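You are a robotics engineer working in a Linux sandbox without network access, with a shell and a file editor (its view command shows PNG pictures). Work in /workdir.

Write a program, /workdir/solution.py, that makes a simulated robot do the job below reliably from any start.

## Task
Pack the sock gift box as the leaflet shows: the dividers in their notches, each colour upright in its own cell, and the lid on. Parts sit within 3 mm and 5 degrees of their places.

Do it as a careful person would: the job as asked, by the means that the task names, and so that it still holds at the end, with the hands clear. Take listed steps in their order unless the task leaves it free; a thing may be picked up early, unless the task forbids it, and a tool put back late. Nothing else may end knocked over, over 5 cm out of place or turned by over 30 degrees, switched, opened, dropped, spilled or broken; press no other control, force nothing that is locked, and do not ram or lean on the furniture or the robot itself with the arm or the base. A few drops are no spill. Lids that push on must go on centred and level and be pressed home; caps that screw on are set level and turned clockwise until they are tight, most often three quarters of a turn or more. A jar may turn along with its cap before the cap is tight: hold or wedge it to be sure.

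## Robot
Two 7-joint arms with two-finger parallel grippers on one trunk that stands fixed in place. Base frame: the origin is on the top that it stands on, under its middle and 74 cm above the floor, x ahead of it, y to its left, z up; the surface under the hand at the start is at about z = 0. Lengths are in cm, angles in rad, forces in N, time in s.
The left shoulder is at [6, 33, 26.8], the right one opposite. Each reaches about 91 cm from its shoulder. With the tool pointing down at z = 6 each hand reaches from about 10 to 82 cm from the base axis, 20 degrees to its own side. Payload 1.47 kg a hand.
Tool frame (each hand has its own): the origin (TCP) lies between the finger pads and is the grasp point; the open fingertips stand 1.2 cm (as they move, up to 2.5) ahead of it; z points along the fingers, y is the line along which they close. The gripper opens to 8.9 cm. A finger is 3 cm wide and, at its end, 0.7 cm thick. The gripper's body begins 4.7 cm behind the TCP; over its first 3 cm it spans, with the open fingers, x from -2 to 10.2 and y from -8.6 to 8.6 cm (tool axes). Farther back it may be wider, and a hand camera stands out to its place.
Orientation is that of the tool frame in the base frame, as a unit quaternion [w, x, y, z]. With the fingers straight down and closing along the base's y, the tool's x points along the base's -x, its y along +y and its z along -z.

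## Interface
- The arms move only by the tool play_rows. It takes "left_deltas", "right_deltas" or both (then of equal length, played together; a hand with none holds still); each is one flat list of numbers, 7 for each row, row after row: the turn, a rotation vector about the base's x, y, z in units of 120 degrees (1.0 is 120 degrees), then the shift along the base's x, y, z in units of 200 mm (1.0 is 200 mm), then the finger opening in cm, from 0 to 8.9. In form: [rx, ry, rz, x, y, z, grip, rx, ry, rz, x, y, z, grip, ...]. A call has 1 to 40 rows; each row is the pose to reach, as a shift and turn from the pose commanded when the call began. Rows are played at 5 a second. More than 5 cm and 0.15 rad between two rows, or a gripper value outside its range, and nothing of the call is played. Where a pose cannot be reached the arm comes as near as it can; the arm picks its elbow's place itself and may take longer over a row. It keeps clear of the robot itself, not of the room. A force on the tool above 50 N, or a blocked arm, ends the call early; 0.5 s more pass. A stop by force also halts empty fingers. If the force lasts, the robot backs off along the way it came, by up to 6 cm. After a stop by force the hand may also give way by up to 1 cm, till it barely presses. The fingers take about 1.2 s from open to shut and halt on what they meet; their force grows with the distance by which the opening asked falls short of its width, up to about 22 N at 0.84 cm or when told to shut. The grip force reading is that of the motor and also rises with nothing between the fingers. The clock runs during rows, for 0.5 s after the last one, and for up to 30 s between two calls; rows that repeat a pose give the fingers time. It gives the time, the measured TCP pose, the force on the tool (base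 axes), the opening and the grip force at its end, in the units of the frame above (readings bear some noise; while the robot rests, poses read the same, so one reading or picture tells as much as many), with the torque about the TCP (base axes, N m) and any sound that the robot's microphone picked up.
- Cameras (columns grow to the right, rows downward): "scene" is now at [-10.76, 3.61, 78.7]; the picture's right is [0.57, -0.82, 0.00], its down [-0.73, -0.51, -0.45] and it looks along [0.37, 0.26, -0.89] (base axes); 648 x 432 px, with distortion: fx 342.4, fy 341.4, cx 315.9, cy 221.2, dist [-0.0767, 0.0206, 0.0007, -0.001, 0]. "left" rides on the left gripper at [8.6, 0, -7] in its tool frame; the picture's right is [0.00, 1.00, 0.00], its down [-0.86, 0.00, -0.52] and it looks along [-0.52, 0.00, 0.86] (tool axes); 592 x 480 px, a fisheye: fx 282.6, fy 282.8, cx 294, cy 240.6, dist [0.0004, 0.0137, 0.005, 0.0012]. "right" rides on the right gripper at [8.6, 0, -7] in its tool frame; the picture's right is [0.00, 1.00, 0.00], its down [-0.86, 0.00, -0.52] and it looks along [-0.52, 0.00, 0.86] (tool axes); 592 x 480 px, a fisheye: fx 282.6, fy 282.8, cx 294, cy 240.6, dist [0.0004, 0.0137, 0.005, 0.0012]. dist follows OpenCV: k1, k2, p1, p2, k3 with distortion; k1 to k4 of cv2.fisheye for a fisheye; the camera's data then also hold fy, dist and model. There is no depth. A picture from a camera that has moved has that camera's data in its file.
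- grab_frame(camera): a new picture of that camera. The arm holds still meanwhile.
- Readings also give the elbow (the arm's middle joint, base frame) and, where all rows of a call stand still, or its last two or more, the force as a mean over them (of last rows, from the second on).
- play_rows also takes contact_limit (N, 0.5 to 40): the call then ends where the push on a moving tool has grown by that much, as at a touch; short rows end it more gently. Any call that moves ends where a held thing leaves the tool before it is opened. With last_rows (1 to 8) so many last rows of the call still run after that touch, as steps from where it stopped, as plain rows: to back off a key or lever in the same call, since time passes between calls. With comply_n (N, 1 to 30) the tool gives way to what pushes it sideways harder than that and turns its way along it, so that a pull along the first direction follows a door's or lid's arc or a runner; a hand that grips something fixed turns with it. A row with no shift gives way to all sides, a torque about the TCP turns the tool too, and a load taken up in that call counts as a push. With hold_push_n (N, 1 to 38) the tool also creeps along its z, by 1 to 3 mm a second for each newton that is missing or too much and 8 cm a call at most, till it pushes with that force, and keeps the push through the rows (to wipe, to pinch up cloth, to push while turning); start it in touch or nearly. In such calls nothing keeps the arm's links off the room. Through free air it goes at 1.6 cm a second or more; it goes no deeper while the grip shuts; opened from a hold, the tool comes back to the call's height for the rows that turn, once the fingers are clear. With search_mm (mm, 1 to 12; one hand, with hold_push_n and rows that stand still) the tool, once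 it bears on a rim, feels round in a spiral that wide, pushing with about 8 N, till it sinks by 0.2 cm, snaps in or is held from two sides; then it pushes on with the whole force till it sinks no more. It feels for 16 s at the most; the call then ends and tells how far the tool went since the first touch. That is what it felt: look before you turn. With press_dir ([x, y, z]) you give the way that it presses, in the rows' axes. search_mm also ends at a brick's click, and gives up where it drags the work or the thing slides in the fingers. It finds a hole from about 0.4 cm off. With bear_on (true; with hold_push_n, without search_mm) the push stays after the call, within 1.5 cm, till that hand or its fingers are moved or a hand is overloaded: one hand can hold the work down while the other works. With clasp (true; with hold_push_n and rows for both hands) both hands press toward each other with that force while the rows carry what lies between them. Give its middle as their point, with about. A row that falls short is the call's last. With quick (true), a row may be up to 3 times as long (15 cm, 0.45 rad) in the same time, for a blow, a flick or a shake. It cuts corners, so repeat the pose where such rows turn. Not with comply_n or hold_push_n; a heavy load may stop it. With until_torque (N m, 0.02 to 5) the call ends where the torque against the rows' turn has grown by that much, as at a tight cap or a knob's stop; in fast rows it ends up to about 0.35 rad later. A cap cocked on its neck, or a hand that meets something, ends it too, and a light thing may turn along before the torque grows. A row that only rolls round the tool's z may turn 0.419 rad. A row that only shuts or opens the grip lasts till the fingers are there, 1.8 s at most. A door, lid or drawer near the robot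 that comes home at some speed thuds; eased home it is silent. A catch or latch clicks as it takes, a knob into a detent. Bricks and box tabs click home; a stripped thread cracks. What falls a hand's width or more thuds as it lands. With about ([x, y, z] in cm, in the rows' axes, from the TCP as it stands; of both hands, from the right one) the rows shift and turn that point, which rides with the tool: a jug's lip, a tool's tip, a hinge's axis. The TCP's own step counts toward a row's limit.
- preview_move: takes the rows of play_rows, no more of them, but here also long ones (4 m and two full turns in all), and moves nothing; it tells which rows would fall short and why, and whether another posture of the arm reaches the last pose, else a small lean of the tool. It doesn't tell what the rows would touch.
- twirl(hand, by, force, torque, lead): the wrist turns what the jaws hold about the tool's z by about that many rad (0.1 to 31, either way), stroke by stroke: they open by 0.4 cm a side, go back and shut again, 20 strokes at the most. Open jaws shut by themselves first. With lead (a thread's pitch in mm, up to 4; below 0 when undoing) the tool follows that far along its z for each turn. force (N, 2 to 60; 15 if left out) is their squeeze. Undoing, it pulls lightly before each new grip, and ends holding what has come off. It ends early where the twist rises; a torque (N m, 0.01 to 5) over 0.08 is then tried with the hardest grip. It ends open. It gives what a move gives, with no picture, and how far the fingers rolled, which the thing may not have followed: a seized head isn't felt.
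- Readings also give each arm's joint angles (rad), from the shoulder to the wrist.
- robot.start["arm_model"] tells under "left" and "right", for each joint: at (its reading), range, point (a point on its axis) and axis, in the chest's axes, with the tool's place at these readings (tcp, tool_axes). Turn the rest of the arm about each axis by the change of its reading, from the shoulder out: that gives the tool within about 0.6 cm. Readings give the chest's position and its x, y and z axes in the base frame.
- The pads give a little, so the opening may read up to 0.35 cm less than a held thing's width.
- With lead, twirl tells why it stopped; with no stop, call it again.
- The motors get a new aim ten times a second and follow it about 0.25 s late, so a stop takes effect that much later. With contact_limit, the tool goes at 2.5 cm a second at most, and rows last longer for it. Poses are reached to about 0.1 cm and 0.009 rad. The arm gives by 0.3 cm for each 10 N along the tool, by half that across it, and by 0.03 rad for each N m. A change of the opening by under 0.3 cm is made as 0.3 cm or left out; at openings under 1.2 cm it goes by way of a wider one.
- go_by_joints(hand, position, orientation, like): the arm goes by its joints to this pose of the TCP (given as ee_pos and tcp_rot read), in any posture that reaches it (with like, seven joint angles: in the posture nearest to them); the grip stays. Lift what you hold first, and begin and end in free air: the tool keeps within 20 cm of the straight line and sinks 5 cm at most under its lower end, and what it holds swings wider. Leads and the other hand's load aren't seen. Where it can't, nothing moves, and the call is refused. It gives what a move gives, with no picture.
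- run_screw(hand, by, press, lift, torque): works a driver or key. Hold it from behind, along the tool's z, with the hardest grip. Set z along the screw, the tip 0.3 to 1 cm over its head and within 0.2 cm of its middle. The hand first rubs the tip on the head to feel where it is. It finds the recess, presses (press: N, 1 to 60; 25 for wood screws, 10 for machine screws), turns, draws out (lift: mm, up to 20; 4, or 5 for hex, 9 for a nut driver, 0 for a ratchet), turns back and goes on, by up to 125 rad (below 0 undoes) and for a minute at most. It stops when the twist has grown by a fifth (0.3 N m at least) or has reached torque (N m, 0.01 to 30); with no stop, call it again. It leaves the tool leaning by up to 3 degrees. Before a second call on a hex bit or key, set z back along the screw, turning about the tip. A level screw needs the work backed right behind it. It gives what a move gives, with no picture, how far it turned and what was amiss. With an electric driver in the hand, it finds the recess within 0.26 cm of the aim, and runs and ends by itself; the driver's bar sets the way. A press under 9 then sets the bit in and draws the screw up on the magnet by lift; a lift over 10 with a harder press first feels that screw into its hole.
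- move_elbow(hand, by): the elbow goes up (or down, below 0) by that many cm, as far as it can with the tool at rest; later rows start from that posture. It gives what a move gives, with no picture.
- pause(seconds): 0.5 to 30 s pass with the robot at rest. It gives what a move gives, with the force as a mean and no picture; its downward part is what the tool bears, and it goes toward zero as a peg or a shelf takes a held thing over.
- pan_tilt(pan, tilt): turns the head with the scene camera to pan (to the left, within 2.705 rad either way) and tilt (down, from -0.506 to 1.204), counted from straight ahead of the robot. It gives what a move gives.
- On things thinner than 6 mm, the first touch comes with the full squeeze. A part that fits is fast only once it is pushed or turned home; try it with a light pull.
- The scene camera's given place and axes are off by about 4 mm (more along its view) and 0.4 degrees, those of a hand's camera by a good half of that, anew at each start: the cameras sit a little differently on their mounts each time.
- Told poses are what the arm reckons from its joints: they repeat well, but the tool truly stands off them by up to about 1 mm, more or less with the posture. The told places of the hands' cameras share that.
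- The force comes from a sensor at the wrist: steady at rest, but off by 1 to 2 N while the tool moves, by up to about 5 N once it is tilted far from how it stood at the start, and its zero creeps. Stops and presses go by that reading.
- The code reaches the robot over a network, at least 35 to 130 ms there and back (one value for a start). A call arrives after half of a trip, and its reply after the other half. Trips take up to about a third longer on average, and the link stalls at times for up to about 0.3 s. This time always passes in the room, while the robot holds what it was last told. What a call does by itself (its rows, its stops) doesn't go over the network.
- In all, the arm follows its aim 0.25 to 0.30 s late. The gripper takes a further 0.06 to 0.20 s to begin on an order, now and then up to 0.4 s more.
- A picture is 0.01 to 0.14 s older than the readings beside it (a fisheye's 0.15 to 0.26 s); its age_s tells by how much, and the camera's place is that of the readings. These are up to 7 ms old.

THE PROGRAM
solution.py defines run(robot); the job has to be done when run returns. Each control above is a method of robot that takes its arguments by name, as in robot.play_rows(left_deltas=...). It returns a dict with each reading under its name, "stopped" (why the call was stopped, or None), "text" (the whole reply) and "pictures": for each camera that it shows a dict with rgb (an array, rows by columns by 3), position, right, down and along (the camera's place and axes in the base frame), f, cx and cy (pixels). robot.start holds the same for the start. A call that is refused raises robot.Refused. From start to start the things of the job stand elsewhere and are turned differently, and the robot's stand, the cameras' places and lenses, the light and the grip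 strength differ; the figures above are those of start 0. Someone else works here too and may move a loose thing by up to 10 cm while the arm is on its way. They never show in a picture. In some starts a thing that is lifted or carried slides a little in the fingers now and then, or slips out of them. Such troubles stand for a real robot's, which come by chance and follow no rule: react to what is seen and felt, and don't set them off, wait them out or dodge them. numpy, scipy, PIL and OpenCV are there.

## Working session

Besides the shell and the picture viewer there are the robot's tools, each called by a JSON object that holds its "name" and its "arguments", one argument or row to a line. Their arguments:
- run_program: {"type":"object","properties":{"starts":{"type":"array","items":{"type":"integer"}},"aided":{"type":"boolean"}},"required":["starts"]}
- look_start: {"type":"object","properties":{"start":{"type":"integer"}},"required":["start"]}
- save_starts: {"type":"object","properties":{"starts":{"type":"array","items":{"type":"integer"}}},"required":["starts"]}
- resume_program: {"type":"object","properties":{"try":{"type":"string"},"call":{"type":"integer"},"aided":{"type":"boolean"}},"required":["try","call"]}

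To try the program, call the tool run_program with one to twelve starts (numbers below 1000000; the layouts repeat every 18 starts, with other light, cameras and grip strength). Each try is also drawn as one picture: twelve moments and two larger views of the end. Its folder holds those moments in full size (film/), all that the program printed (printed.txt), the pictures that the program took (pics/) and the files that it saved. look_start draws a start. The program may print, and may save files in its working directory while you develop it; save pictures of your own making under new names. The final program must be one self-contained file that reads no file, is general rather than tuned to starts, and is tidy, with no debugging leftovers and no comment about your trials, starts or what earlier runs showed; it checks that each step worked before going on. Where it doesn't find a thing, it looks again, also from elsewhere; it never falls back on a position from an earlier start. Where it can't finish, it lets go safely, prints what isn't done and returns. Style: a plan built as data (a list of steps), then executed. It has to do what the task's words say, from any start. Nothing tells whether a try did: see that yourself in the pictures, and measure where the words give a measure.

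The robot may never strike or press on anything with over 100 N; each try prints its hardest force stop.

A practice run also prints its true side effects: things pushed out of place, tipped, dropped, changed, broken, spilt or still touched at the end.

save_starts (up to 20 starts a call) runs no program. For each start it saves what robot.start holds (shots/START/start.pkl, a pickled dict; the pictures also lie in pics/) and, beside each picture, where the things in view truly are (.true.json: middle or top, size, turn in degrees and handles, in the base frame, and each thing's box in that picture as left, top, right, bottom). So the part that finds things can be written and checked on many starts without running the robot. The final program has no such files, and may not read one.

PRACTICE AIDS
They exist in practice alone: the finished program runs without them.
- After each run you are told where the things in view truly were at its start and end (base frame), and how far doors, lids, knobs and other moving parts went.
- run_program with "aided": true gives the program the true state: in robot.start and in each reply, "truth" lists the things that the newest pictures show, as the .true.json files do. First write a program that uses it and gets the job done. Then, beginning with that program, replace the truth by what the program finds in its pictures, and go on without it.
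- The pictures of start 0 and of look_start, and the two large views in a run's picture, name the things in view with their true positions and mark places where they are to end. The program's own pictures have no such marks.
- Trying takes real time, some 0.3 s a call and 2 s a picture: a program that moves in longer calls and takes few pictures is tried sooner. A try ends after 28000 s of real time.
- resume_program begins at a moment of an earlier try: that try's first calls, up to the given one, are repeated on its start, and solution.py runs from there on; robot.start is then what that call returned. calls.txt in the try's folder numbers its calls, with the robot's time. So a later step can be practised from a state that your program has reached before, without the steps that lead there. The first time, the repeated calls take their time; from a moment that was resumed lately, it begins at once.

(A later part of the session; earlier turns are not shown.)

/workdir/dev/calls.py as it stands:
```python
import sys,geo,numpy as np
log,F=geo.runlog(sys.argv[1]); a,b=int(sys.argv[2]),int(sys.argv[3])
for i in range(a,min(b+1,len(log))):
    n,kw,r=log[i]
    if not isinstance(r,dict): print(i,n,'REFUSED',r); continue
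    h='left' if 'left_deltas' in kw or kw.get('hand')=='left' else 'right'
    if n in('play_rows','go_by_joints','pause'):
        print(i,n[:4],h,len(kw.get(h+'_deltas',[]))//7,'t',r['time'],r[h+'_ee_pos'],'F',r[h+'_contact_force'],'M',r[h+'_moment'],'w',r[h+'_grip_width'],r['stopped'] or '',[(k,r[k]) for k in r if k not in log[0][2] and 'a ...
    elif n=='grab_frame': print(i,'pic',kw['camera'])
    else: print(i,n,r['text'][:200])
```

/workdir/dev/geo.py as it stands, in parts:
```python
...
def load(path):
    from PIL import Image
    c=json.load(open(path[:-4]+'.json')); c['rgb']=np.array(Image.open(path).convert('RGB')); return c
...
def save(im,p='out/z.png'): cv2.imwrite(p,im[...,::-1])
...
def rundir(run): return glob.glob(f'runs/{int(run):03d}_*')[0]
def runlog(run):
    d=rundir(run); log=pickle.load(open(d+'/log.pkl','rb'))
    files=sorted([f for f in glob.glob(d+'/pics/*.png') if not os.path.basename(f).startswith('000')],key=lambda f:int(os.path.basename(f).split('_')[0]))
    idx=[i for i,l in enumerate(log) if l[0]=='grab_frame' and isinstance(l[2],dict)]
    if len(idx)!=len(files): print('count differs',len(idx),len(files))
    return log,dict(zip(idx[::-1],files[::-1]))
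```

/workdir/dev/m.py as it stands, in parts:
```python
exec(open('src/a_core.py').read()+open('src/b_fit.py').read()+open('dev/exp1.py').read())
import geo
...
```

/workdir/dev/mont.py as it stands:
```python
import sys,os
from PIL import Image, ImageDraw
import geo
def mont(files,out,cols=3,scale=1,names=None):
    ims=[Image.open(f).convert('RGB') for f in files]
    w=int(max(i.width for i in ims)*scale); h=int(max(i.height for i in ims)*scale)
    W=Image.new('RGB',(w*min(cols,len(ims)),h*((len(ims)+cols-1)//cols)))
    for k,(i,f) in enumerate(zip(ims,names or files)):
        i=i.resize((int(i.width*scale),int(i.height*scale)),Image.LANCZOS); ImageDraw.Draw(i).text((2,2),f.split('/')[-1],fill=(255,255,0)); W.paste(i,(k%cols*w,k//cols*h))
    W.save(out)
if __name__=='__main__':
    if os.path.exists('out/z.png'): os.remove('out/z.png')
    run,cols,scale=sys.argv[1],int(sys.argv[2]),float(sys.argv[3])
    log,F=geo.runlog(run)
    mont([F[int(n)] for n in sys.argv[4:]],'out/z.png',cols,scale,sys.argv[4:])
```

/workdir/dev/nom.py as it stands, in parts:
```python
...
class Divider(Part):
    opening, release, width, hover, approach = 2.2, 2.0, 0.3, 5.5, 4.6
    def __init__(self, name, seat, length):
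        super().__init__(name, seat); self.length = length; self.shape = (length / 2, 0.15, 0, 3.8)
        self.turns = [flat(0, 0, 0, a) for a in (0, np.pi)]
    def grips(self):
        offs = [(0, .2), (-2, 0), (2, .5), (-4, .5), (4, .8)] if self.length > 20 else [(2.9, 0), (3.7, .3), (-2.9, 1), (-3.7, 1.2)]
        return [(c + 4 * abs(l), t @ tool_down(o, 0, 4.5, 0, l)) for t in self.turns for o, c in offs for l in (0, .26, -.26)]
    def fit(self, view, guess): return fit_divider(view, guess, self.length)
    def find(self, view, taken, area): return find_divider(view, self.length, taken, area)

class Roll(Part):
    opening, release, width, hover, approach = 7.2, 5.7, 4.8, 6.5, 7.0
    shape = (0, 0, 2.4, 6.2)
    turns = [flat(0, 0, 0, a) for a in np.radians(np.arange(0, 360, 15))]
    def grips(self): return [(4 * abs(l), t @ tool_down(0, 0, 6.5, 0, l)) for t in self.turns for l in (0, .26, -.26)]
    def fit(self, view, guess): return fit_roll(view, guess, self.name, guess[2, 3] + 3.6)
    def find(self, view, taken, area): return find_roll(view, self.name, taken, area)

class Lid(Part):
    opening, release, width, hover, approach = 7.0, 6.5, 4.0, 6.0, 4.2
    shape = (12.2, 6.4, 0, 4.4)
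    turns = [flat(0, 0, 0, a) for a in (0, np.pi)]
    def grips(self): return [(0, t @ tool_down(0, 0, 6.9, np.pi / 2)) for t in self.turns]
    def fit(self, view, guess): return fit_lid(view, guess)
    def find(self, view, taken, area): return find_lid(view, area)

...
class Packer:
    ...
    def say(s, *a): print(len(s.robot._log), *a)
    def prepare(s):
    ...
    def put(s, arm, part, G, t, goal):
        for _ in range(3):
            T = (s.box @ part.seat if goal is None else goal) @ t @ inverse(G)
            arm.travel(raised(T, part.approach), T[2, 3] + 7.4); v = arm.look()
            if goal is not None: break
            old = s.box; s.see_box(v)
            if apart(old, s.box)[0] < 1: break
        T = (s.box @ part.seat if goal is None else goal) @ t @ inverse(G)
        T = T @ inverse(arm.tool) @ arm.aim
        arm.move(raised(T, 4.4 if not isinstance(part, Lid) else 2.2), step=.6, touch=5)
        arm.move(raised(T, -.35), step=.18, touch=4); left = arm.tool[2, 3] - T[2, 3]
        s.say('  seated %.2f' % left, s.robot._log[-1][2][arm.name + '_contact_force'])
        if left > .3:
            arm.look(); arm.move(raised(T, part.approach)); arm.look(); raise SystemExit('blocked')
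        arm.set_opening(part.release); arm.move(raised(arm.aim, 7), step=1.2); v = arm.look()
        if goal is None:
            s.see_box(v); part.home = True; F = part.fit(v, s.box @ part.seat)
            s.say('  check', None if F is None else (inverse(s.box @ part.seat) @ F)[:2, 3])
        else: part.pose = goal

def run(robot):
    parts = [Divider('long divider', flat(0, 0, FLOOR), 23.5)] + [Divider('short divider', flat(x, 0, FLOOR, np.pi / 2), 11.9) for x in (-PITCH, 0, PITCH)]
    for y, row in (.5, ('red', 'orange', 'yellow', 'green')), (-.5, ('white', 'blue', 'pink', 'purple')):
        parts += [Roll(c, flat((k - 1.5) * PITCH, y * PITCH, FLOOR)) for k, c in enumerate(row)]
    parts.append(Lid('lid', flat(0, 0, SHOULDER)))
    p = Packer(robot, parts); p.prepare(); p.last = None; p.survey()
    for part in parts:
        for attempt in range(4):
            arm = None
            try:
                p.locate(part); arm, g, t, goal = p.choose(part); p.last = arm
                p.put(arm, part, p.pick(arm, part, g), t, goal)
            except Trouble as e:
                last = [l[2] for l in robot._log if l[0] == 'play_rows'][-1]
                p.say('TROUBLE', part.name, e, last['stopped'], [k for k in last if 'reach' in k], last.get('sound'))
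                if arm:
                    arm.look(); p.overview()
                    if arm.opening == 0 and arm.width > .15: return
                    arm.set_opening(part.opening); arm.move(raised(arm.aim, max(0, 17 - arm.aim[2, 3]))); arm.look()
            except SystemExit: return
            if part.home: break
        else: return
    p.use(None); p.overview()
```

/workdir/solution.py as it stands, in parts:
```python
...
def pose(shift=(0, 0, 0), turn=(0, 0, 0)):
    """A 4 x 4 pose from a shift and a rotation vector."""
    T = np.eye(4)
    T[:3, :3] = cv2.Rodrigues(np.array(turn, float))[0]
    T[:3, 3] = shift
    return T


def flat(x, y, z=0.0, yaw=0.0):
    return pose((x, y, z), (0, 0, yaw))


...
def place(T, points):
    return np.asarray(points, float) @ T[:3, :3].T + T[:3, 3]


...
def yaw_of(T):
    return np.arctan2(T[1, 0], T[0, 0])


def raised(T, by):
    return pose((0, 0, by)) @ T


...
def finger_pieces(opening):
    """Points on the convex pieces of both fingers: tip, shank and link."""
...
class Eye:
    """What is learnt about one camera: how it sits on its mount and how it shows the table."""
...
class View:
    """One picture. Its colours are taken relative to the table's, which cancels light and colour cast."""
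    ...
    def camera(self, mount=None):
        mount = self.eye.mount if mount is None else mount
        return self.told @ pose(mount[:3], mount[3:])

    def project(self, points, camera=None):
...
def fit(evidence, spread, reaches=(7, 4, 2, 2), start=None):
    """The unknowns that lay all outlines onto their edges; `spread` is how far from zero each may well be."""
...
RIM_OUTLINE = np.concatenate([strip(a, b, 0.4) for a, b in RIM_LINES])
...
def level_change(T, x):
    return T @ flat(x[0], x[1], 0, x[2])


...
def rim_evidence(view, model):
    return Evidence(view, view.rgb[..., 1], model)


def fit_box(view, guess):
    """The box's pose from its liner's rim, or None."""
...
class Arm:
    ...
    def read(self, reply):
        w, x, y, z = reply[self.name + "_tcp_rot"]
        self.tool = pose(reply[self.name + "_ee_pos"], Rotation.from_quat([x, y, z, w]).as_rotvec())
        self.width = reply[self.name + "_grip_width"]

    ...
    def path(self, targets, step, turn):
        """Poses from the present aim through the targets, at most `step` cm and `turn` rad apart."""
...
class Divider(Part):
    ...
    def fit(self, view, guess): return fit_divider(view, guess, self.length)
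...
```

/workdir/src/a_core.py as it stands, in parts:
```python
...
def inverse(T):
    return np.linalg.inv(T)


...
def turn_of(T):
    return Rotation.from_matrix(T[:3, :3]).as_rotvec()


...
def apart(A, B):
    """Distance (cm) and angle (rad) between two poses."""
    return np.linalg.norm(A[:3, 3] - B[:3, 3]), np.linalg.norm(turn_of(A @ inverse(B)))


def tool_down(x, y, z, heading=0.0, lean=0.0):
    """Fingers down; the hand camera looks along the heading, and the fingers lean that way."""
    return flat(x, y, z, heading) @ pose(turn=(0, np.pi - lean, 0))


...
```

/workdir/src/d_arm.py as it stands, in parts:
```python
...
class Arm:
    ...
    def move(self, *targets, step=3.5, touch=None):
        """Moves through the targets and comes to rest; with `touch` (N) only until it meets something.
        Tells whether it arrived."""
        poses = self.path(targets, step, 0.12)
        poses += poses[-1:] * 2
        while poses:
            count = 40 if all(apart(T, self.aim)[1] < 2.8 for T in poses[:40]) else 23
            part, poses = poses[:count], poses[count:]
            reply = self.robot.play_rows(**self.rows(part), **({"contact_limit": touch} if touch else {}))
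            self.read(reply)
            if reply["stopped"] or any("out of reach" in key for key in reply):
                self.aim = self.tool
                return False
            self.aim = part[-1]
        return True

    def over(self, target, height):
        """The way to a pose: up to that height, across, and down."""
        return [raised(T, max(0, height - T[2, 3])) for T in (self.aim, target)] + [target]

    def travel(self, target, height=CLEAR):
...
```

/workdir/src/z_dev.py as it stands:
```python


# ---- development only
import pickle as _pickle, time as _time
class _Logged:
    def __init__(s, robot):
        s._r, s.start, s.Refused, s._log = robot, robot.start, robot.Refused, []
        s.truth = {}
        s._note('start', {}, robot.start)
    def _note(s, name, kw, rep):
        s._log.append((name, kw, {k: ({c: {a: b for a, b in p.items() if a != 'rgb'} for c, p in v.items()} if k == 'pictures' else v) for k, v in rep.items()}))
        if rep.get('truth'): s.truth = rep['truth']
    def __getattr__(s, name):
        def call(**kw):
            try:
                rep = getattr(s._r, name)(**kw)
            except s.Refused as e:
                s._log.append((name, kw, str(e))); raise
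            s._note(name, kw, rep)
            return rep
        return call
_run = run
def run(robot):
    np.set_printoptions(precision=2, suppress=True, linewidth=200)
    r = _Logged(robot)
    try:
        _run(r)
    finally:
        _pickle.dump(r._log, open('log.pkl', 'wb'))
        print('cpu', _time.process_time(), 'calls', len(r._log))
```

View /workdir/out/z.png

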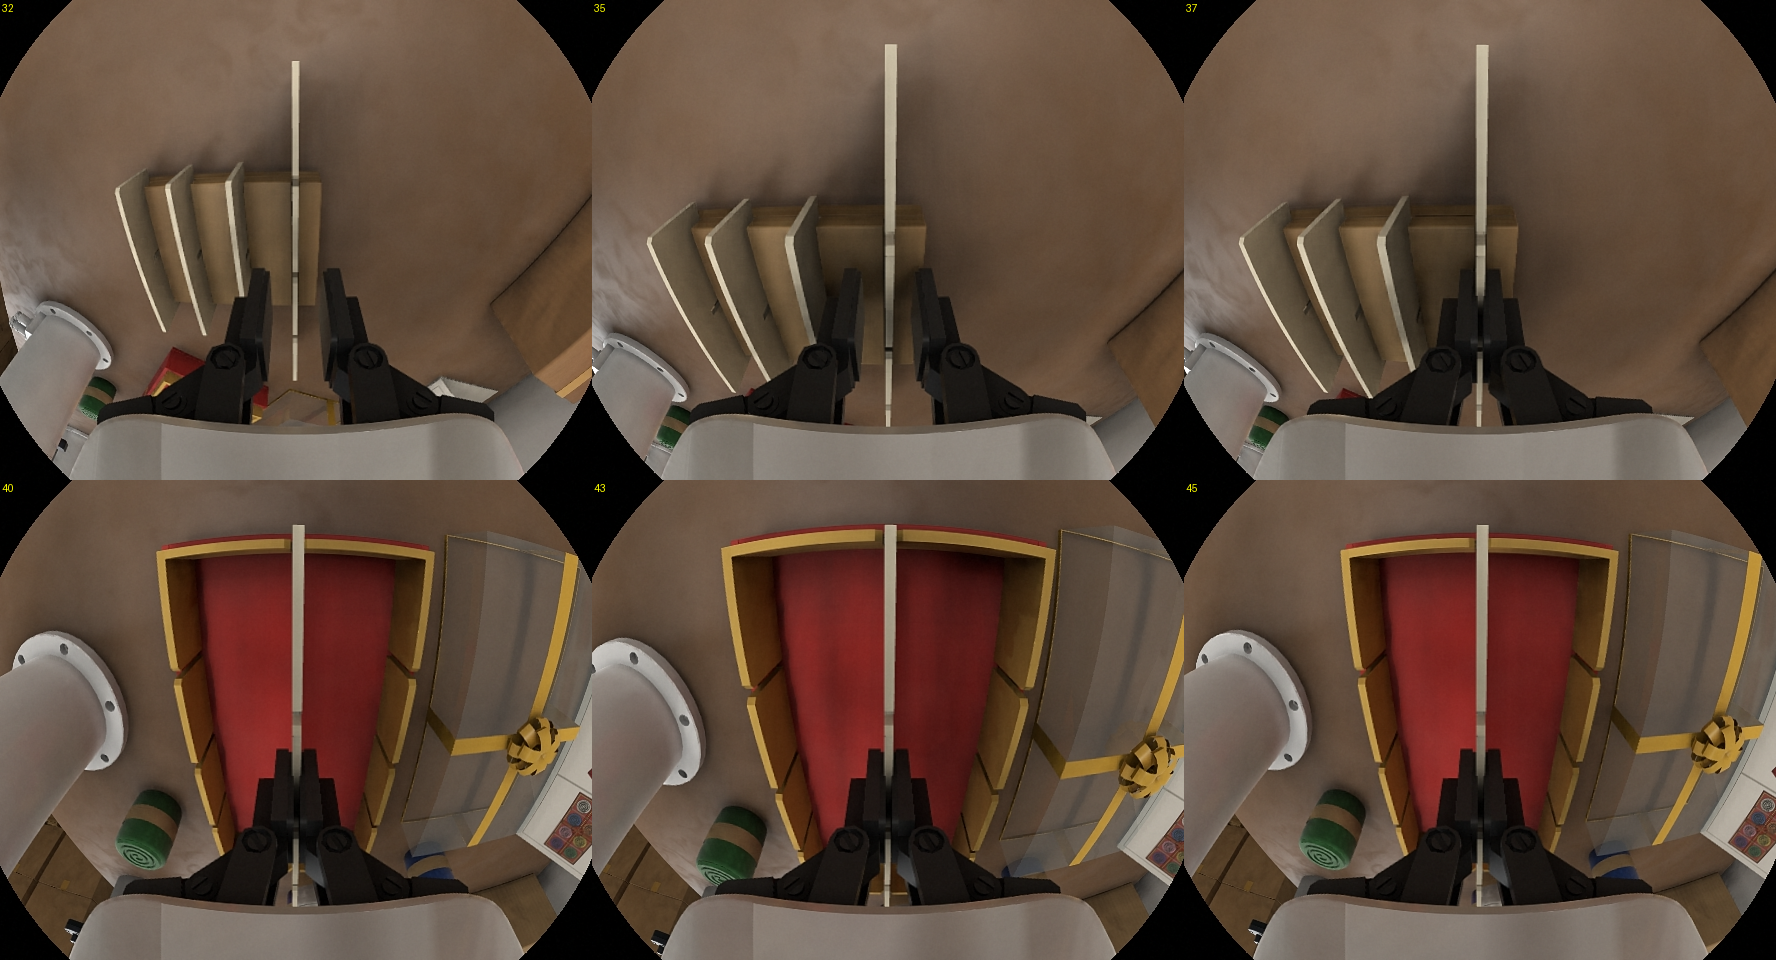

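```bash
cd /workdir && cat > dev/lib.py <<'E'
import sys; sys.path.insert(0,'dev')
import geo,os,time,collections
exec(open(os.environ.get('SOL','solution.py')).read().split('# ---- development only')[0])
np.set_printoptions(precision=3,suppress=True,linewidth=220)
class Run:
    def __init__(s,n):
        s.log,s.F=geo.runlog(n); s.eyes={c:Eye() for c in('left','right','scene')}; s.dir=geo.rundir(n)
        if os.path.exists(s.dir+'/eyes.pkl'):
            for c,(m,t) in geo.pickle.load(open(s.dir+'/eyes.pkl','rb')).items(): s.eyes[c].mount,s.eyes[c].table=m,t
        else:
            for c in s.eyes: View(geo.load(s.dir+f'/pics/000_{c}.png'),s.eyes[c])
    def reading(s,i):
        while not(isinstance(s.log[i][2],dict) and 'left_ee_pos' in s.log[i][2]): i-=1
        return s.log[i][2]
    def cam(s,i): return s.log[i][1]['camera']
    def tool(s,i,h=None):
        h=h or s.cam(i); r=s.reading(i); return pose(r[h+'_ee_pos'],Rotation.from_quat(r[h+'_tcp_rot'],scalar_first=True).as_rotvec())
    def view(s,i):
        c=s.cam(i); p=geo.load(s.F[i])
        return View(p,s.eyes[c],[] if c=='scene' else [place(s.tool(i),q) for q in finger_pieces(s.reading(i)[c+'_grip_width'])])
    def truth(s,i,name): return [t for t in s.log[i][2].get('truth',[]) if name==t['name'] or name+' sock roll'==t['name']]
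def fr(t,z=None): return flat(*t['centre'][:2],t['foot_top_z'][0] if z is None else z,np.radians(t['yaw']))
def draw(v,pts_cols,box=None,k=3,gamma=.8):
    x0,y0,x1,y1=box or (0,0,*v.rgb.shape[1::-1])
    im=cv2.resize((255*(v.lens['rgb'][y0:y1,x0:x1]/255.)**gamma).astype(np.uint8),None,fx=k,fy=k,interpolation=cv2.INTER_CUBIC)
    for P,c in pts_cols:
        if P.shape[-1]==3: P=v.project(P)
        for p in P.reshape(-1,2): cv2.circle(im,tuple(int(a) for a in np.round((p-[x0,y0]+.5)*k-.5)),1,c,-1)
    return im
E
cat > dev/q.py <<'E'
exec(open('dev/lib.py').read())
R=Run(6); R.eyes['left'].mount=np.array([-.068,-.02,.087,-.001,0,0])
B=flat(24.7,30,0,np.radians(-92))
for i in (20,22,24,26,29,40,43,45):
    T=fit_box(R.view(i),B); print(i,None if T is None else (T[:2,3],np.degrees(yaw_of(T))))
v=R.view(40)
e=rim_evidence(v,lambda x:(place(level_change(raised(B,x[3]),x),RIM_OUTLINE),v.camera())); x=fit([e],[1,1,.1,.03]); print(x)
geo.save(draw(v,[(e.model(x)[0][:,0],(0,255,0)),(e.marks[e.found],(0,0,255))],(140,30,450,200),5))
E
python3 dev/q.py
```

```text
20 (array([24.73 , 29.957]), np.float64(-92.3474324634196))
22 (array([24.737, 29.958]), np.float64(-92.36833686720634))
24 (array([24.736, 29.982]), np.float64(-92.35309976536895))
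26 (array([24.736, 29.976]), np.float64(-92.35815689214083))
29 (array([24.663, 29.991]), np.float64(-92.3391902645486))
40 (array([24.718, 29.973]), np.float64(-92.33741360387586))
43 (array([24.75 , 29.906]), np.float64(-92.47021522393712))
45 (array([24.662, 29.913]), np.float64(-92.43100476798757))
[ 0.027  0.019 -0.006  0.004]
```

View /workdir/out/z.png

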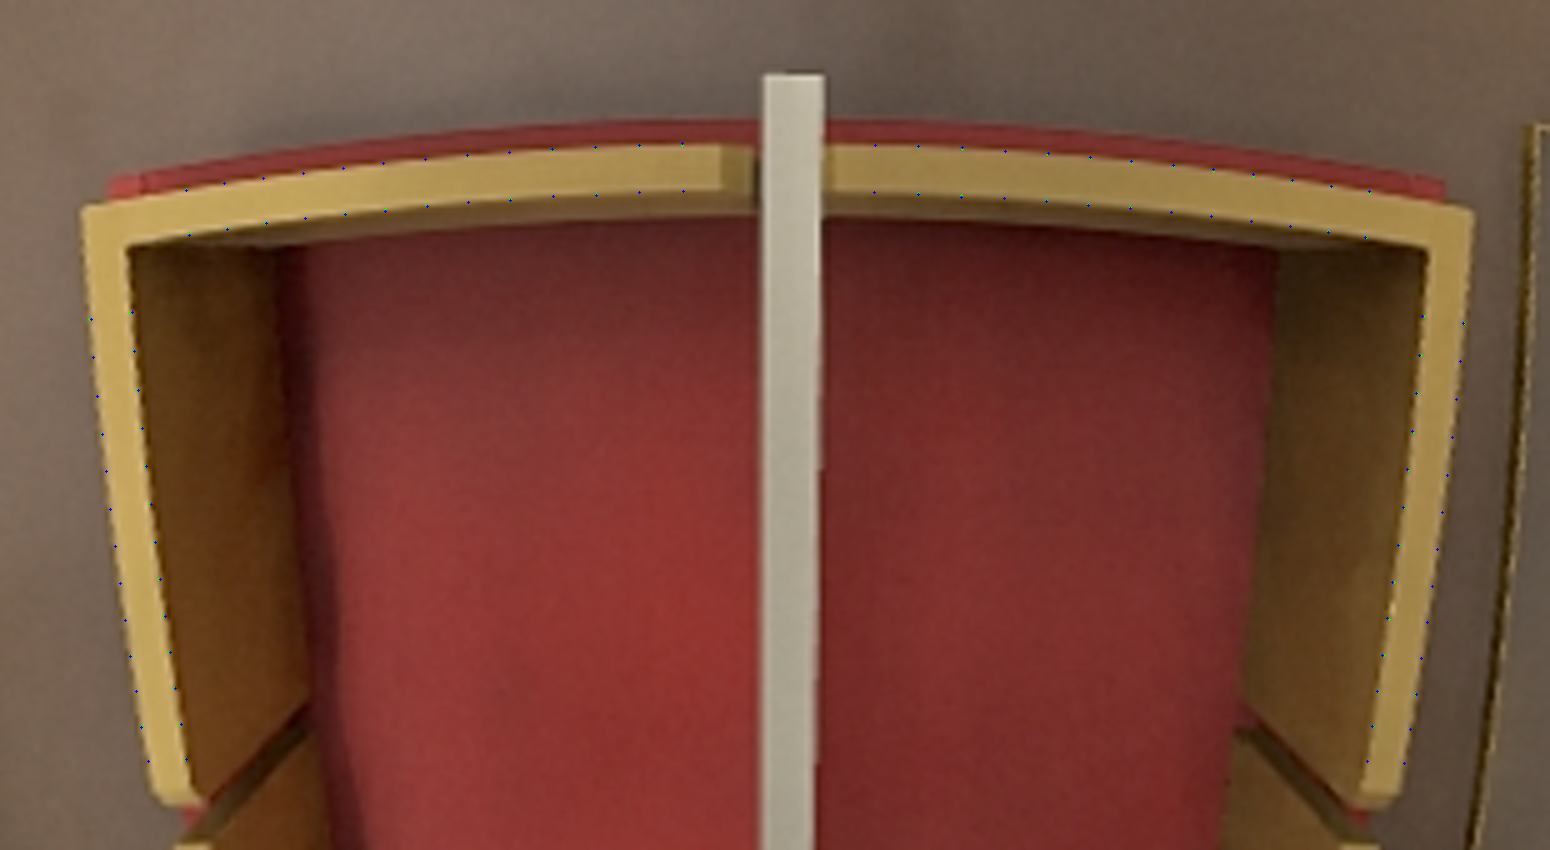

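```bash
cd /workdir && python3 - <<'E'
p='src/d_arm.py'; s=open(p).read()
s=s.replace('''            if reply["stopped"] or any("out of reach" in key for key in reply):
                self.aim = self.tool
                return False
            self.aim = part[-1]
        return True
''','''            if reply["stopped"] or any("out of reach" in key for key in reply):
                row = min(part, key=lambda T: apart(T, self.tool)[0])
                on_line = touch and apart(row, self.tool)[0] < 0.5
                self.aim = raised(row, self.tool[2, 3] - row[2, 3]) if on_line else self.tool
                return False
            self.aim = part[-1]
        if len(targets) > 1:
            self.aim = between(self.aim, self.tool, 0.25)
        return True
''')
open(p,'w').write(s)
p='src/a_core.py'; s=open(p).read()
s=s.replace('''def tool_down(''','''def between(A, B, share):
    change = inverse(A) @ B
    return A @ pose(share * change[:3, 3], share * turn_of(change))


def tool_down(''',1)
open(p,'w').write(s)
p='dev/nom.py'; s=open(p).read()
s=s.replace('''        T = T @ inverse(arm.tool) @ arm.aim
''','')
s=s.replace('''        arm.move(raised(T, -.35), step=.18, touch=4); left = arm.tool[2, 3] - T[2, 3]
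        s.say('  seated %.2f' % left, s.robot._log[-1][2][arm.name + '_contact_force'])
''','''        S = T @ G
        for k, n in enumerate(part.nudges):
            U = S @ pose((*n, 0)) @ inverse(G)
            if k: arm.move(raised(arm.aim, .3), raised(U, arm.aim[2, 3] + .3 - U[2, 3]), step=.3)
            arm.move(raised(U, -.35), step=.18, touch=4); left = arm.tool[2, 3] - T[2, 3]
            s.say('  seated %.2f' % left, n, (inverse(S) @ arm.tool @ G)[:2, 3])
            if left < .3: break
''')
s=s.replace("    opening, release, width, hover, approach = 2.2","    nudges = [(x, 0) for x in (0, .12, -.12, .25, -.25, .4, -.4)]\n    opening, release, width, hover, approach = 2.2")
s=s.replace("    opening, release, width, hover, approach = 7.2","    nudges = [(0, 0), (.3, 0), (-.3, 0), (0, .3), (0, -.3)]\n    opening, release, width, hover, approach = 7.2")
s=s.replace("    opening, release, width, hover, approach = 7.0","    nudges = [(0, 0), (.2, 0), (-.2, 0), (0, .2), (0, -.2)]\n    opening, release, width, hover, approach = 7.0")
s=s.replace("p = Packer(robot, parts); p.prepare();","p = Packer(robot, parts); p.prepare(); _pickle.dump({c: (e.mount, e.table) for c, e in dict(left=p.left.eye, right=p.right.eye, scene=p.eye).items()}, open('eyes.pkl', 'wb'));")
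open(p,'w').write(s)
E
cat src/a_core.py src/b_fit.py src/c_parts.py src/d_arm.py dev/nom.py src/z_dev.py > solution.py; python3 -c "import solution"
```

```text
(no output)
```

{"name": "run_program", "arguments": {
  "starts": [0,1,2],
  "aided": true
}}

```text
start 0: the program ran to its end; ended at 173 s after 93 calls; force stops 0; side effects: wj short divider is still touched; picture: runs/007_start0/film.png
truly, at the start (base frame, cm): sock box middle [24.7, 30.0, 2.2], turned -92.0 degrees; long divider middle [22.4, 62.0, 3.1], turned -57.0 degrees; short divider middle [13.9, 56.4, 3.1], turned -57.0 degrees; short divider middle [16.7, 58.3, 3.1], turned -57.0 degrees; short divider middle [19.6, 60.1, 3.1], turned -57.0 degrees; red sock roll middle [33.8, -7.6, 3.1], turned -63.0 degrees; orange sock roll middle [18.1, -6.3, 3.1], turned -25.0 degrees; yellow sock roll middle [38.0, 1.1, 3.1], turned 19.0 degrees; green sock roll middle [11.6, 21.7, 3.1], turned 77.0 degrees; white sock roll middle [26.2, 11.9, 3.1], turned 93.0 degrees; blue sock roll middle [39.0, 12.3, 3.1], turned 144.0 degrees; pink sock roll middle [16.8, 4.1, 3.1], turned 166.0 degrees; purple sock roll middle [25.2, 3.9, 3.1], turned -109.0 degrees; sock box lid middle [40.7, 31.1, 3.2], turned -89.0 degrees; leaflet middle [61.7, 34.1, 13.3], turned -87.0 degrees; taped stock carton middle [58.0, -21.0, 6.5], turned -88.0 degrees
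truly, at the end (base frame, cm): sock box middle [25.0, 30.0, 2.2], turned -92.0 degrees; long divider middle [25.1, 30.0, 2.3], turned -92.0 degrees; short divider middle [24.7, 30.1, 6.5], turned 178.0 degrees; short divider middle [16.6, 58.2, 3.1], turned -57.0 degrees; short divider middle [25.3, 35.8, 2.3], turned 177.0 degrees; red sock roll middle [33.8, -7.6, 3.1], turned -63.0 degrees; orange sock roll middle [18.1, -6.3, 3.1], turned -25.0 degrees; yellow sock roll middle [38.0, 1.1, 3.1], turned 19.0 degrees; green sock roll middle [11.6, 21.7, 3.1], turned 77.0 degrees; white sock roll middle [26.2, 11.9, 3.1], turned 93.0 degrees; blue sock roll middle [39.0, 12.3, 3.1], turned 144.0 degrees; pink sock roll middle [16.8, 4.1, 3.1], turned 166.0 degrees; purple sock roll middle [25.2, 3.9, 3.1], turned -109.0 degrees; sock box lid middle [40.7, 31.1, 3.2], turned -89.0 degrees; slotted block middle [18.1, 59.1, 1.2], turned -57.0 degrees; leaflet middle [61.7, 34.1, 13.3], turned -87.0 degrees
10 box sought [24.44 30.1 ] [25.52 30.02]
16 calib right [-0.86 -1.35  0.   -0.04 -1.09 -2.22 -0.02  0.01  0.01] [(297, 297), (302, 302), (258, 258), (312, 312)]
27 calib left [ 0.2   0.81 -0.01 -0.95 -0.34  0.79 -0.01  0.01  0.01] [(299, 299), (312, 312), (289, 289), (295, 295)]
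31 long divider left cost 0.1 [34.27  1.11  5.7  -2.1   0.    0.  ] [18.81 -0.05  4.9  -1.56  0.    0.  ] 
36   at grip [-0.01  0.04  0.  ]
43   seated -0.00 (0, 0) [-0.01  0.04]
46   check [ 0.   -0.03]
49 short divider left cost 0.1 [31.84  1.19  5.7   0.96  0.    0.  ] [21.97  0.12  4.9  -0.16  0.    0.  ] 
54   at grip [-0.    0.01  0.  ]
61   seated 0.00 (0, 0) [ 0.   -0.04]
64   check [-0.08  0.01]
67 short divider left cost 0.1 [26.58  1.34  5.7   0.81  0.   -0.  ] [21.75 -0.14  4.9   0.1   0.    0.  ] 
72   at grip [-0.   -0.03  0.  ]
79   seated 2.50 (0, 0) [0.02 0.04]
81   seated 0.82 (0.12, 0) [0.1  0.03]
83   seated 0.83 (-0.12, 0) [-0.16  0.07]
85   seated 0.83 (0.25, 0) [0.24 0.  ]
87   seated 0.91 (-0.25, 0) [-0.26 -0.04]
89   seated 0.84 (0.4, 0) [0.32 0.02]
91   seated 0.76 (-0.4, 0) [-0.42  0.03]
cpu 5.214324077 calls 94

start 1: the program ran to its end; ended at 167 s after 95 calls; force stops 0; side effects: wj short divider is still touched; picture: runs/007_start1/film.png
truly, at the start (base frame, cm): sock box middle [26.8, 31.5, 2.2], turned -91.0 degrees; long divider middle [27.1, 57.1, 3.1], turned -115.0 degrees; short divider middle [17.9, 61.4, 3.1], turned -115.0 degrees; short divider middle [21.0, 60.0, 3.1], turned -115.0 degrees; short divider middle [24.1, 58.6, 3.1], turned -115.0 degrees; red sock roll middle [33.0, -8.9, 3.1], turned -94.0 degrees; orange sock roll middle [20.0, -5.8, 3.1], turned -44.0 degrees; yellow sock roll middle [38.2, -0.3, 3.1], turned -9.0 degrees; green sock roll middle [18.9, 12.7, 3.1], turned 27.0 degrees; white sock roll middle [30.0, 11.9, 3.1], turned 106.0 degrees; blue sock roll middle [46.9, 13.5, 3.1], turned 145.0 degrees; pink sock roll middle [10.8, 3.6, 3.1], turned -171.0 degrees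; purple sock roll middle [28.7, 3.5, 3.1], turned -104.0 degrees; sock box lid middle [43.3, 34.2, 3.2], turned -97.0 degrees; taped stock carton middle [58.0, -21.0, 6.5], turned -88.0 degrees; slotted block middle [22.5, 59.3, 1.2], turned -115.0 degrees
truly, at the end (base frame, cm): sock box middle [27.1, 31.4, 5.2], turned -91.0 degrees; long divider middle [27.1, 31.4, 5.3], turned -91.0 degrees; short divider middle [17.9, 61.5, 3.1], turned -115.0 degrees; short divider middle [27.0, 31.5, 6.4], turned 179.0 degrees; short divider middle [27.2, 37.2, 5.3], turned 178.0 degrees; red sock roll middle [33.0, -8.9, 3.1], turned -94.0 degrees; orange sock roll middle [20.0, -5.8, 3.1], turned -44.0 degrees; yellow sock roll middle [38.2, -0.3, 3.1], turned -9.0 degrees; green sock roll middle [18.9, 12.7, 3.1], turned 27.0 degrees; white sock roll middle [30.0, 11.9, 3.1], turned 106.0 degrees; blue sock roll middle [46.9, 13.5, 3.1], turned 145.0 degrees; pink sock roll middle [10.8, 3.6, 3.1], turned -171.0 degrees; purple sock roll middle [28.7, 3.5, 3.1], turned -104.0 degrees; sock box lid middle [43.3, 34.2, 3.2], turned -97.0 degrees; slotted block middle [22.5, 59.3, 1.2], turned -115.0 degrees; leaflet middle [62.4, 37.7, 13.3], turned -90.0 degrees
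16 calib right [-2.82 -0.47  0.01  2.72  0.03 -3.79  0.01 -0.01 -0.01] [(300, 300), (267, 267), (234, 234), (312, 312)]
27 calib left [-0.35 -2.48 -0.    1.32 -1.96  0.81 -0.    0.03  0.02] [(291, 291), (312, 312), (286, 286), (289, 289)]
31 long divider left cost 0.1 [30.03  0.83  5.7   0.3  -0.    0.  ] [21.03 -0.17  4.9   1.72 -0.   -0.  ] 
36   at grip [ 0.01 -0.01  0.  ]
43   seated -0.02 (0, 0) [0.1  0.03]
46   check [0.06 0.02]
49 short divider left cost 0.0 [34.02  0.97  5.7   0.16 -0.    0.  ] [24.18  0.17  4.9  -0.2   0.    0.  ] 
54   at grip [-0.03  0.    0.  ]
61   seated 2.60 (0, 0) [-0.    0.05]
63   seated -0.01 (0.12, 0) [ 0.08 -0.02]
66   check [-0.01 -0.01]
69 short divider left cost 0.0 [33.63  1.07  5.7   0.06  0.    0.  ] [23.72 -0.07  4.9   0.05  0.    0.  ] 
74   at grip [-0.01 -0.02  0.  ]
81   seated 2.49 (0, 0) [ 0.01 -0.02]
83   seated 2.48 (0.12, 0) [ 0.09 -0.  ]
85   seated 2.49 (-0.12, 0) [-0.14  0.02]
87   seated 2.46 (0.25, 0) [ 0.24 -0.02]
89   seated 2.50 (-0.25, 0) [-0.29 -0.04]
91   seated 1.72 (0.4, 0) [ 0.4  -0.09]
93   seated 1.68 (-0.4, 0) [-0.36 -0.07]
cpu 5.298502662 calls 96

start 2: the program ran to its end; ended at 115 s after 61 calls; force stops 0; side effects: wj long divider is still touched; picture: runs/007_start2/film.png
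truly, at the start (base frame, cm): sock box middle [22.9, 26.6, 2.2], turned -79.0 degrees; long divider middle [37.7, 56.5, 3.1], turned -90.0 degrees; short divider middle [27.5, 56.5, 3.1], turned -90.0 degrees; short divider middle [30.9, 56.5, 3.1], turned -90.0 degrees; short divider middle [34.3, 56.5, 3.1], turned -90.0 degrees; red sock roll middle [39.7, -10.8, 3.1], turned -104.0 degrees; orange sock roll middle [25.5, -13.0, 3.1], turned -80.0 degrees; yellow sock roll middle [40.3, -2.3, 3.1], turned 14.0 degrees; green sock roll middle [16.9, 8.9, 3.1], turned 74.0 degrees; white sock roll middle [30.4, 7.5, 3.1], turned 98.0 degrees; blue sock roll middle [38.8, 6.5, 3.1], turned 161.0 degrees; pink sock roll middle [11.8, -1.2, 3.1], turned -153.0 degrees; purple sock roll middle [23.6, -4.4, 3.1], turned -151.0 degrees; sock box lid middle [42.3, 26.2, 3.2], turned -93.0 degrees; leaflet middle [62.4, 25.0, 13.3], turned -90.0 degrees; slotted block middle [32.6, 56.5, 1.2], turned -90.0 degrees
truly, at the end (base frame, cm): sock box middle [22.9, 26.9, 2.2], turned -79.0 degrees; long divider middle [23.0, 26.7, 6.5], turned -79.0 degrees; short divider middle [27.5, 56.5, 3.1], turned -90.0 degrees; short divider middle [30.9, 56.5, 3.1], turned -90.0 degrees; short divider middle [34.3, 56.5, 3.1], turned -90.0 degrees; red sock roll middle [39.7, -10.8, 3.1], turned -104.0 degrees; orange sock roll middle [25.5, -13.0, 3.1], turned -80.0 degrees; yellow sock roll middle [40.3, -2.3, 3.1], turned 14.0 degrees; green sock roll middle [16.9, 8.9, 3.1], turned 74.0 degrees; white sock roll middle [30.4, 7.5, 3.1], turned 98.0 degrees; blue sock roll middle [38.8, 6.5, 3.1], turned 161.0 degrees; pink sock roll middle [11.8, -1.2, 3.1], turned -153.0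 degrees; purple sock roll middle [23.6, -4.4, 3.1], turned -151.0 degrees; sock box lid middle [42.3, 26.2, 3.2], turned -93.0 degrees; slotted block middle [32.6, 56.5, 1.2], turned -90.0 degrees; taped stock carton middle [58.0, -26.0, 6.5], turned -88.0 degrees
16 calib right [ 2.31 -0.36  0.01 -1.58  1.25  0.11  0.01 -0.02 -0.01] [(282, 288), (312, 312), (284, 284), (297, 297)]
27 calib left [-3.32  3.18 -0.02  0.91  3.21  1.08 -0.05  0.03  0.02] [(296, 298), (312, 312), (271, 272), (292, 292)]
35 long divider left cost 1.5 [40.66  0.68  5.7  -2.25  0.   -0.  ] [17.11 -0.26  4.9  -1.12  0.    0.  ] 
40   at grip [ 0.   -0.03  0.  ]
47   seated 1.00 (0, 0) [0.07 0.03]
49   seated 0.74 (0.12, 0) [0.23 0.04]
51   seated 0.88 (-0.12, 0) [-0.09  0.02]
53   seated 0.78 (0.25, 0) [0.26 0.04]
55   seated 0.68 (-0.25, 0) [-0.24 -0.01]
57   seated 0.65 (0.4, 0) [0.49 0.06]
59   seated 0.52 (-0.4, 0) [-0.3   0.05]
cpu 4.581039895 calls 62
```

```bash
cd /workdir && sed -i "s|^def rundir.*|def rundir(run):\n    a,_,b=str(run).partition('_'); return glob.glob(f'runs/{int(a):03d}_start'+(b or '*'))[0]|" dev/geo.py && cat > dev/tr.py <<'E'
import sys,geo
log,F=geo.runlog(sys.argv[1]); a,b=int(sys.argv[2]),int(sys.argv[3]); names=sys.argv[4:]; last={}
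for i in range(a,min(b+1,len(log))):
    if log[i][0]=='grab_frame':
        print(i,log[i][1]['camera'],[(t['name'].split()[0],*t['centre'],t['yaw'],t['tilt']) for t in log[i][2].get('truth',[]) if any(n in t['name'] for n in names) and 'lid' not in t['name'] or 'lid' in names and 'lid' in t['name']])
E
python3 dev/tr.py 7_0 60 99 box divider; python3 dev/tr.py 7_1 57 99 box divider;  python3 dev/tr.py 7_2 39 99 box long; python3 dev/calls.py 7_0 76 82 | cut -c1-130;  python3 dev/calls.py 7_2 42 48 | cut -c1-130; python3 - <<'E'
import sys; sys.path.insert(0,'dev'); import geo
from mont import mont
L=[('7_0',76),('7_0',91),('7_1',78),('7_1',93),('7_2',44),('7_2',59)]
mont([geo.runlog(r)[1][i] for r,i in L],'out/z.png',3,1,[f'{r} {i}' for r,i in L])
E
```

```text
63 left [('sock', 24.7, 30.0, 2.2, -92.0, 0), ('long', 24.7, 30.0, 2.3, -92.0, 0), ('short', 13.8, 56.4, 3.1, -57.0, 0), ('short', 16.6, 58.2, 3.1, -57.0, 0), ('short', 24.9, 35.8, 2.3, 178.0, 0)]
65 left [('sock', 24.7, 30.0, 2.2, -92.0, 0), ('long', 24.7, 30.0, 2.3, -92.0, 0), ('short', 13.8, 56.4, 3.1, -57.0, 0), ('short', 16.6, 58.2, 3.1, -57.0, 0), ('short', 24.9, 35.8, 2.3, 178.0, 0)]
68 left [('sock', 24.7, 30.0, 2.2, -92.0, 0), ('long', 24.7, 30.0, 2.3, -92.0, 0), ('short', 13.8, 56.4, 3.1, -57.0, 0), ('short', 16.6, 58.2, 3.1, -57.0, 0), ('short', 24.9, 35.8, 2.3, 178.0, 0)]
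71 left [('sock', 24.7, 30.0, 2.2, -92.0, 0), ('long', 24.7, 30.0, 2.3, -92.0, 0), ('short', 13.8, 56.4, 3.1, -57.0, 0), ('short', 16.6, 58.2, 3.1, -57.0, 0), ('short', 24.9, 35.8, 2.3, 178.0, 0)]
73 left [('sock', 24.7, 30.0, 2.2, -92.0, 0), ('long', 24.7, 30.0, 2.3, -92.0, 0), ('short', 13.8, 56.4, 3.1, -57.0, 0), ('short', 16.6, 58.2, 3.1, -57.0, 0), ('short', 24.9, 35.8, 2.3, 178.0, 0)]
76 left [('sock', 24.7, 30.0, 2.2, -92.0, 0), ('long', 24.7, 30.0, 2.3, -92.0, 0), ('short', 24.6, 30.1, 6.6, 178.0, 4), ('short', 16.6, 58.2, 3.1, -57.0, 0), ('short', 24.9, 35.8, 2.3, 178.0, 0)]
91 left [('sock', 25.1, 30.0, 2.2, -93.0, 0), ('long', 25.2, 30.0, 2.3, -93.0, 0), ('short', 25.1, 30.0, 2.7, 178.0, 4), ('short', 16.6, 58.2, 3.1, -57.0, 0), ('short', 25.4, 35.8, 2.3, 177.0, 0)]
93 left [('sock', 25.0, 30.0, 2.2, -92.0, 0), ('long', 25.1, 30.0, 2.3, -92.0, 0), ('short', 24.7, 30.1, 6.5, 178.0, 4), ('short', 16.6, 58.2, 3.1, -57.0, 0), ('short', 25.3, 35.8, 2.3, 177.0, 0)]
58 left [('sock', 26.8, 31.5, 2.2, -91.0, 0), ('long', 26.8, 31.5, 2.3, -91.0, 0), ('short', 17.9, 61.4, 3.1, -115.0, 0), ('short', 21.0, 60.0, 3.1, -115.0, 0), ('short', 27.1, 37.1, 6.9, 179.0, 0)]
65 left [('sock', 26.8, 31.4, 2.2, -91.0, 0), ('long', 26.8, 31.4, 2.3, -91.0, 0), ('short', 17.9, 61.4, 3.1, -115.0, 0), ('short', 21.0, 60.0, 3.1, -115.0, 0), ('short', 27.0, 37.2, 2.3, 178.0, 0)]
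67 left [('sock', 26.8, 31.4, 2.2, -91.0, 0), ('long', 26.8, 31.4, 2.3, -91.0, 0), ('short', 17.9, 61.4, 3.1, -115.0, 0), ('short', 21.0, 60.0, 3.1, -115.0, 0), ('short', 27.0, 37.2, 2.3, 178.0, 0)]
70 left [('sock', 26.8, 31.4, 2.2, -91.0, 0), ('long', 26.8, 31.4, 2.3, -91.0, 0), ('short', 17.9, 61.4, 3.1, -115.0, 0), ('short', 21.0, 60.0, 3.1, -115.0, 0), ('short', 27.0, 37.2, 2.3, 178.0, 0)]
73 left [('sock', 26.8, 31.4, 2.2, -91.0, 0), ('long', 26.8, 31.4, 2.3, -91.0, 0), ('short', 17.9, 61.4, 3.1, -115.0, 0), ('short', 21.0, 60.0, 3.1, -115.0, 0), ('short', 27.0, 37.2, 2.3, 178.0, 0)]
75 left [('sock', 26.8, 31.4, 2.2, -91.0, 0), ('long', 26.8, 31.4, 2.3, -91.0, 0), ('short', 17.9, 61.4, 3.1, -115.0, 0), ('short', 21.0, 60.0, 3.1, -116.0, 0), ('short', 27.0, 37.2, 2.3, 178.0, 0)]
78 left [('sock', 26.8, 31.4, 2.2, -91.0, 0), ('long', 26.8, 31.4, 2.3, -91.0, 0), ('short', 27.0, 31.5, 6.3, 179.0, 7), ('short', 27.0, 37.2, 2.3, 178.0, 0)]
93 left [('sock', 27.5, 31.4, 2.2, -91.0, 0), ('long', 27.5, 31.4, 2.3, -91.0, 0), ('short', 27.4, 31.5, 3.4, 179.0, 7), ('short', 27.6, 37.2, 2.3, 178.0, 0)]
95 left [('sock', 27.1, 31.4, 5.2, -91.0, 1), ('long', 27.1, 31.4, 5.3, -91.0, 1), ('short', 27.0, 31.5, 6.4, 179.0, 7), ('short', 27.2, 37.2, 5.3, 178.0, 1)]
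39 left [('sock', 22.9, 26.6, 2.2, -79.0, 0), ('long', 37.7, 56.5, 3.1, -90.0, 0)]
41 left [('sock', 22.9, 26.6, 2.2, -79.0, 0), ('long', 37.7, 56.5, 3.1, -90.0, 0)]
44 left [('sock', 22.9, 26.6, 2.2, -79.0, 0), ('long', 22.9, 26.6, 6.4, -79.0, 3)]
59 left [('sock', 22.9, 26.9, 2.2, -79.0, 0), ('long', 22.9, 26.9, 2.4, -79.0, 1)]
61 left [('sock', 22.9, 26.9, 2.2, -79.0, 0), ('long', 23.0, 26.7, 6.5, -79.0, 1)]
76 pic left
77 play left 3 t 147.6 [27.55, 29.87, 9.33] F [-0.4, 0.4, 0.0] M [-0.06, -0.06, 0.01] w 0.29  
78 play left 29 t 150.8 [27.53, 29.9, 7.39] F [-1.0, 0.5, 0.7] M [-0.03, -0.09, 0.01] w 0.29 stopped in row 13 (left hand): the fo
79 play left 4 t 152.2 [27.4, 29.94, 7.71] F [-0.6, 0.5, -0.4] M [-0.08, -0.08, 0.0] w 0.29  
80 play left 20 t 155.6 [27.46, 29.92, 5.71] F [0.0, 0.4, 0.6] M [-0.08, 0.03, 0.01] w 0.29 stopped in row 14 (left hand): the for
81 play left 4 t 156.9 [27.68, 29.86, 5.99] F [-1.1, 0.6, -0.5] M [-0.09, -0.05, 0.01] w 0.29  
82 play left 11 t 158.4 [27.71, 29.87, 5.72] F [-0.3, 0.3, 0.5] M [-0.04, -0.01, 0.01] w 0.29 stopped in row 4 (left hand): the fo
42 play left 11 t 85.4 [37.67, 58.6, 13.52] F [-0.2, -0.2, -0.2] M [0.03, -0.04, 0.0] w 0.28  
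43 play left 17 t 89.4 [22.53, 28.57, 9.52] F [0.0, -0.2, -0.1] M [0.03, 0.0, 0.0] w 0.28  
44 pic left
45 play left 3 t 90.7 [22.53, 28.55, 9.33] F [0.1, -0.1, 0.3] M [0.02, 0.01, 0.01] w 0.28  
46 play left 29 t 95.6 [22.62, 28.55, 5.89] F [-0.3, 0.1, -0.5] M [-0.01, -0.04, 0.0] w 0.28 stopped in row 22 (left hand): the fo
47 play left 4 t 96.9 [22.62, 28.5, 6.22] F [-0.3, 0.0, -0.1] M [0.04, -0.03, 0.0] w 0.28  
48 play left 12 t 98.5 [22.67, 28.42, 5.63] F [0.1, -0.3, 1.2] M [-0.13, -0.02, 0.0] w 0.28 stopped in row 5 (left hand): the forc
```

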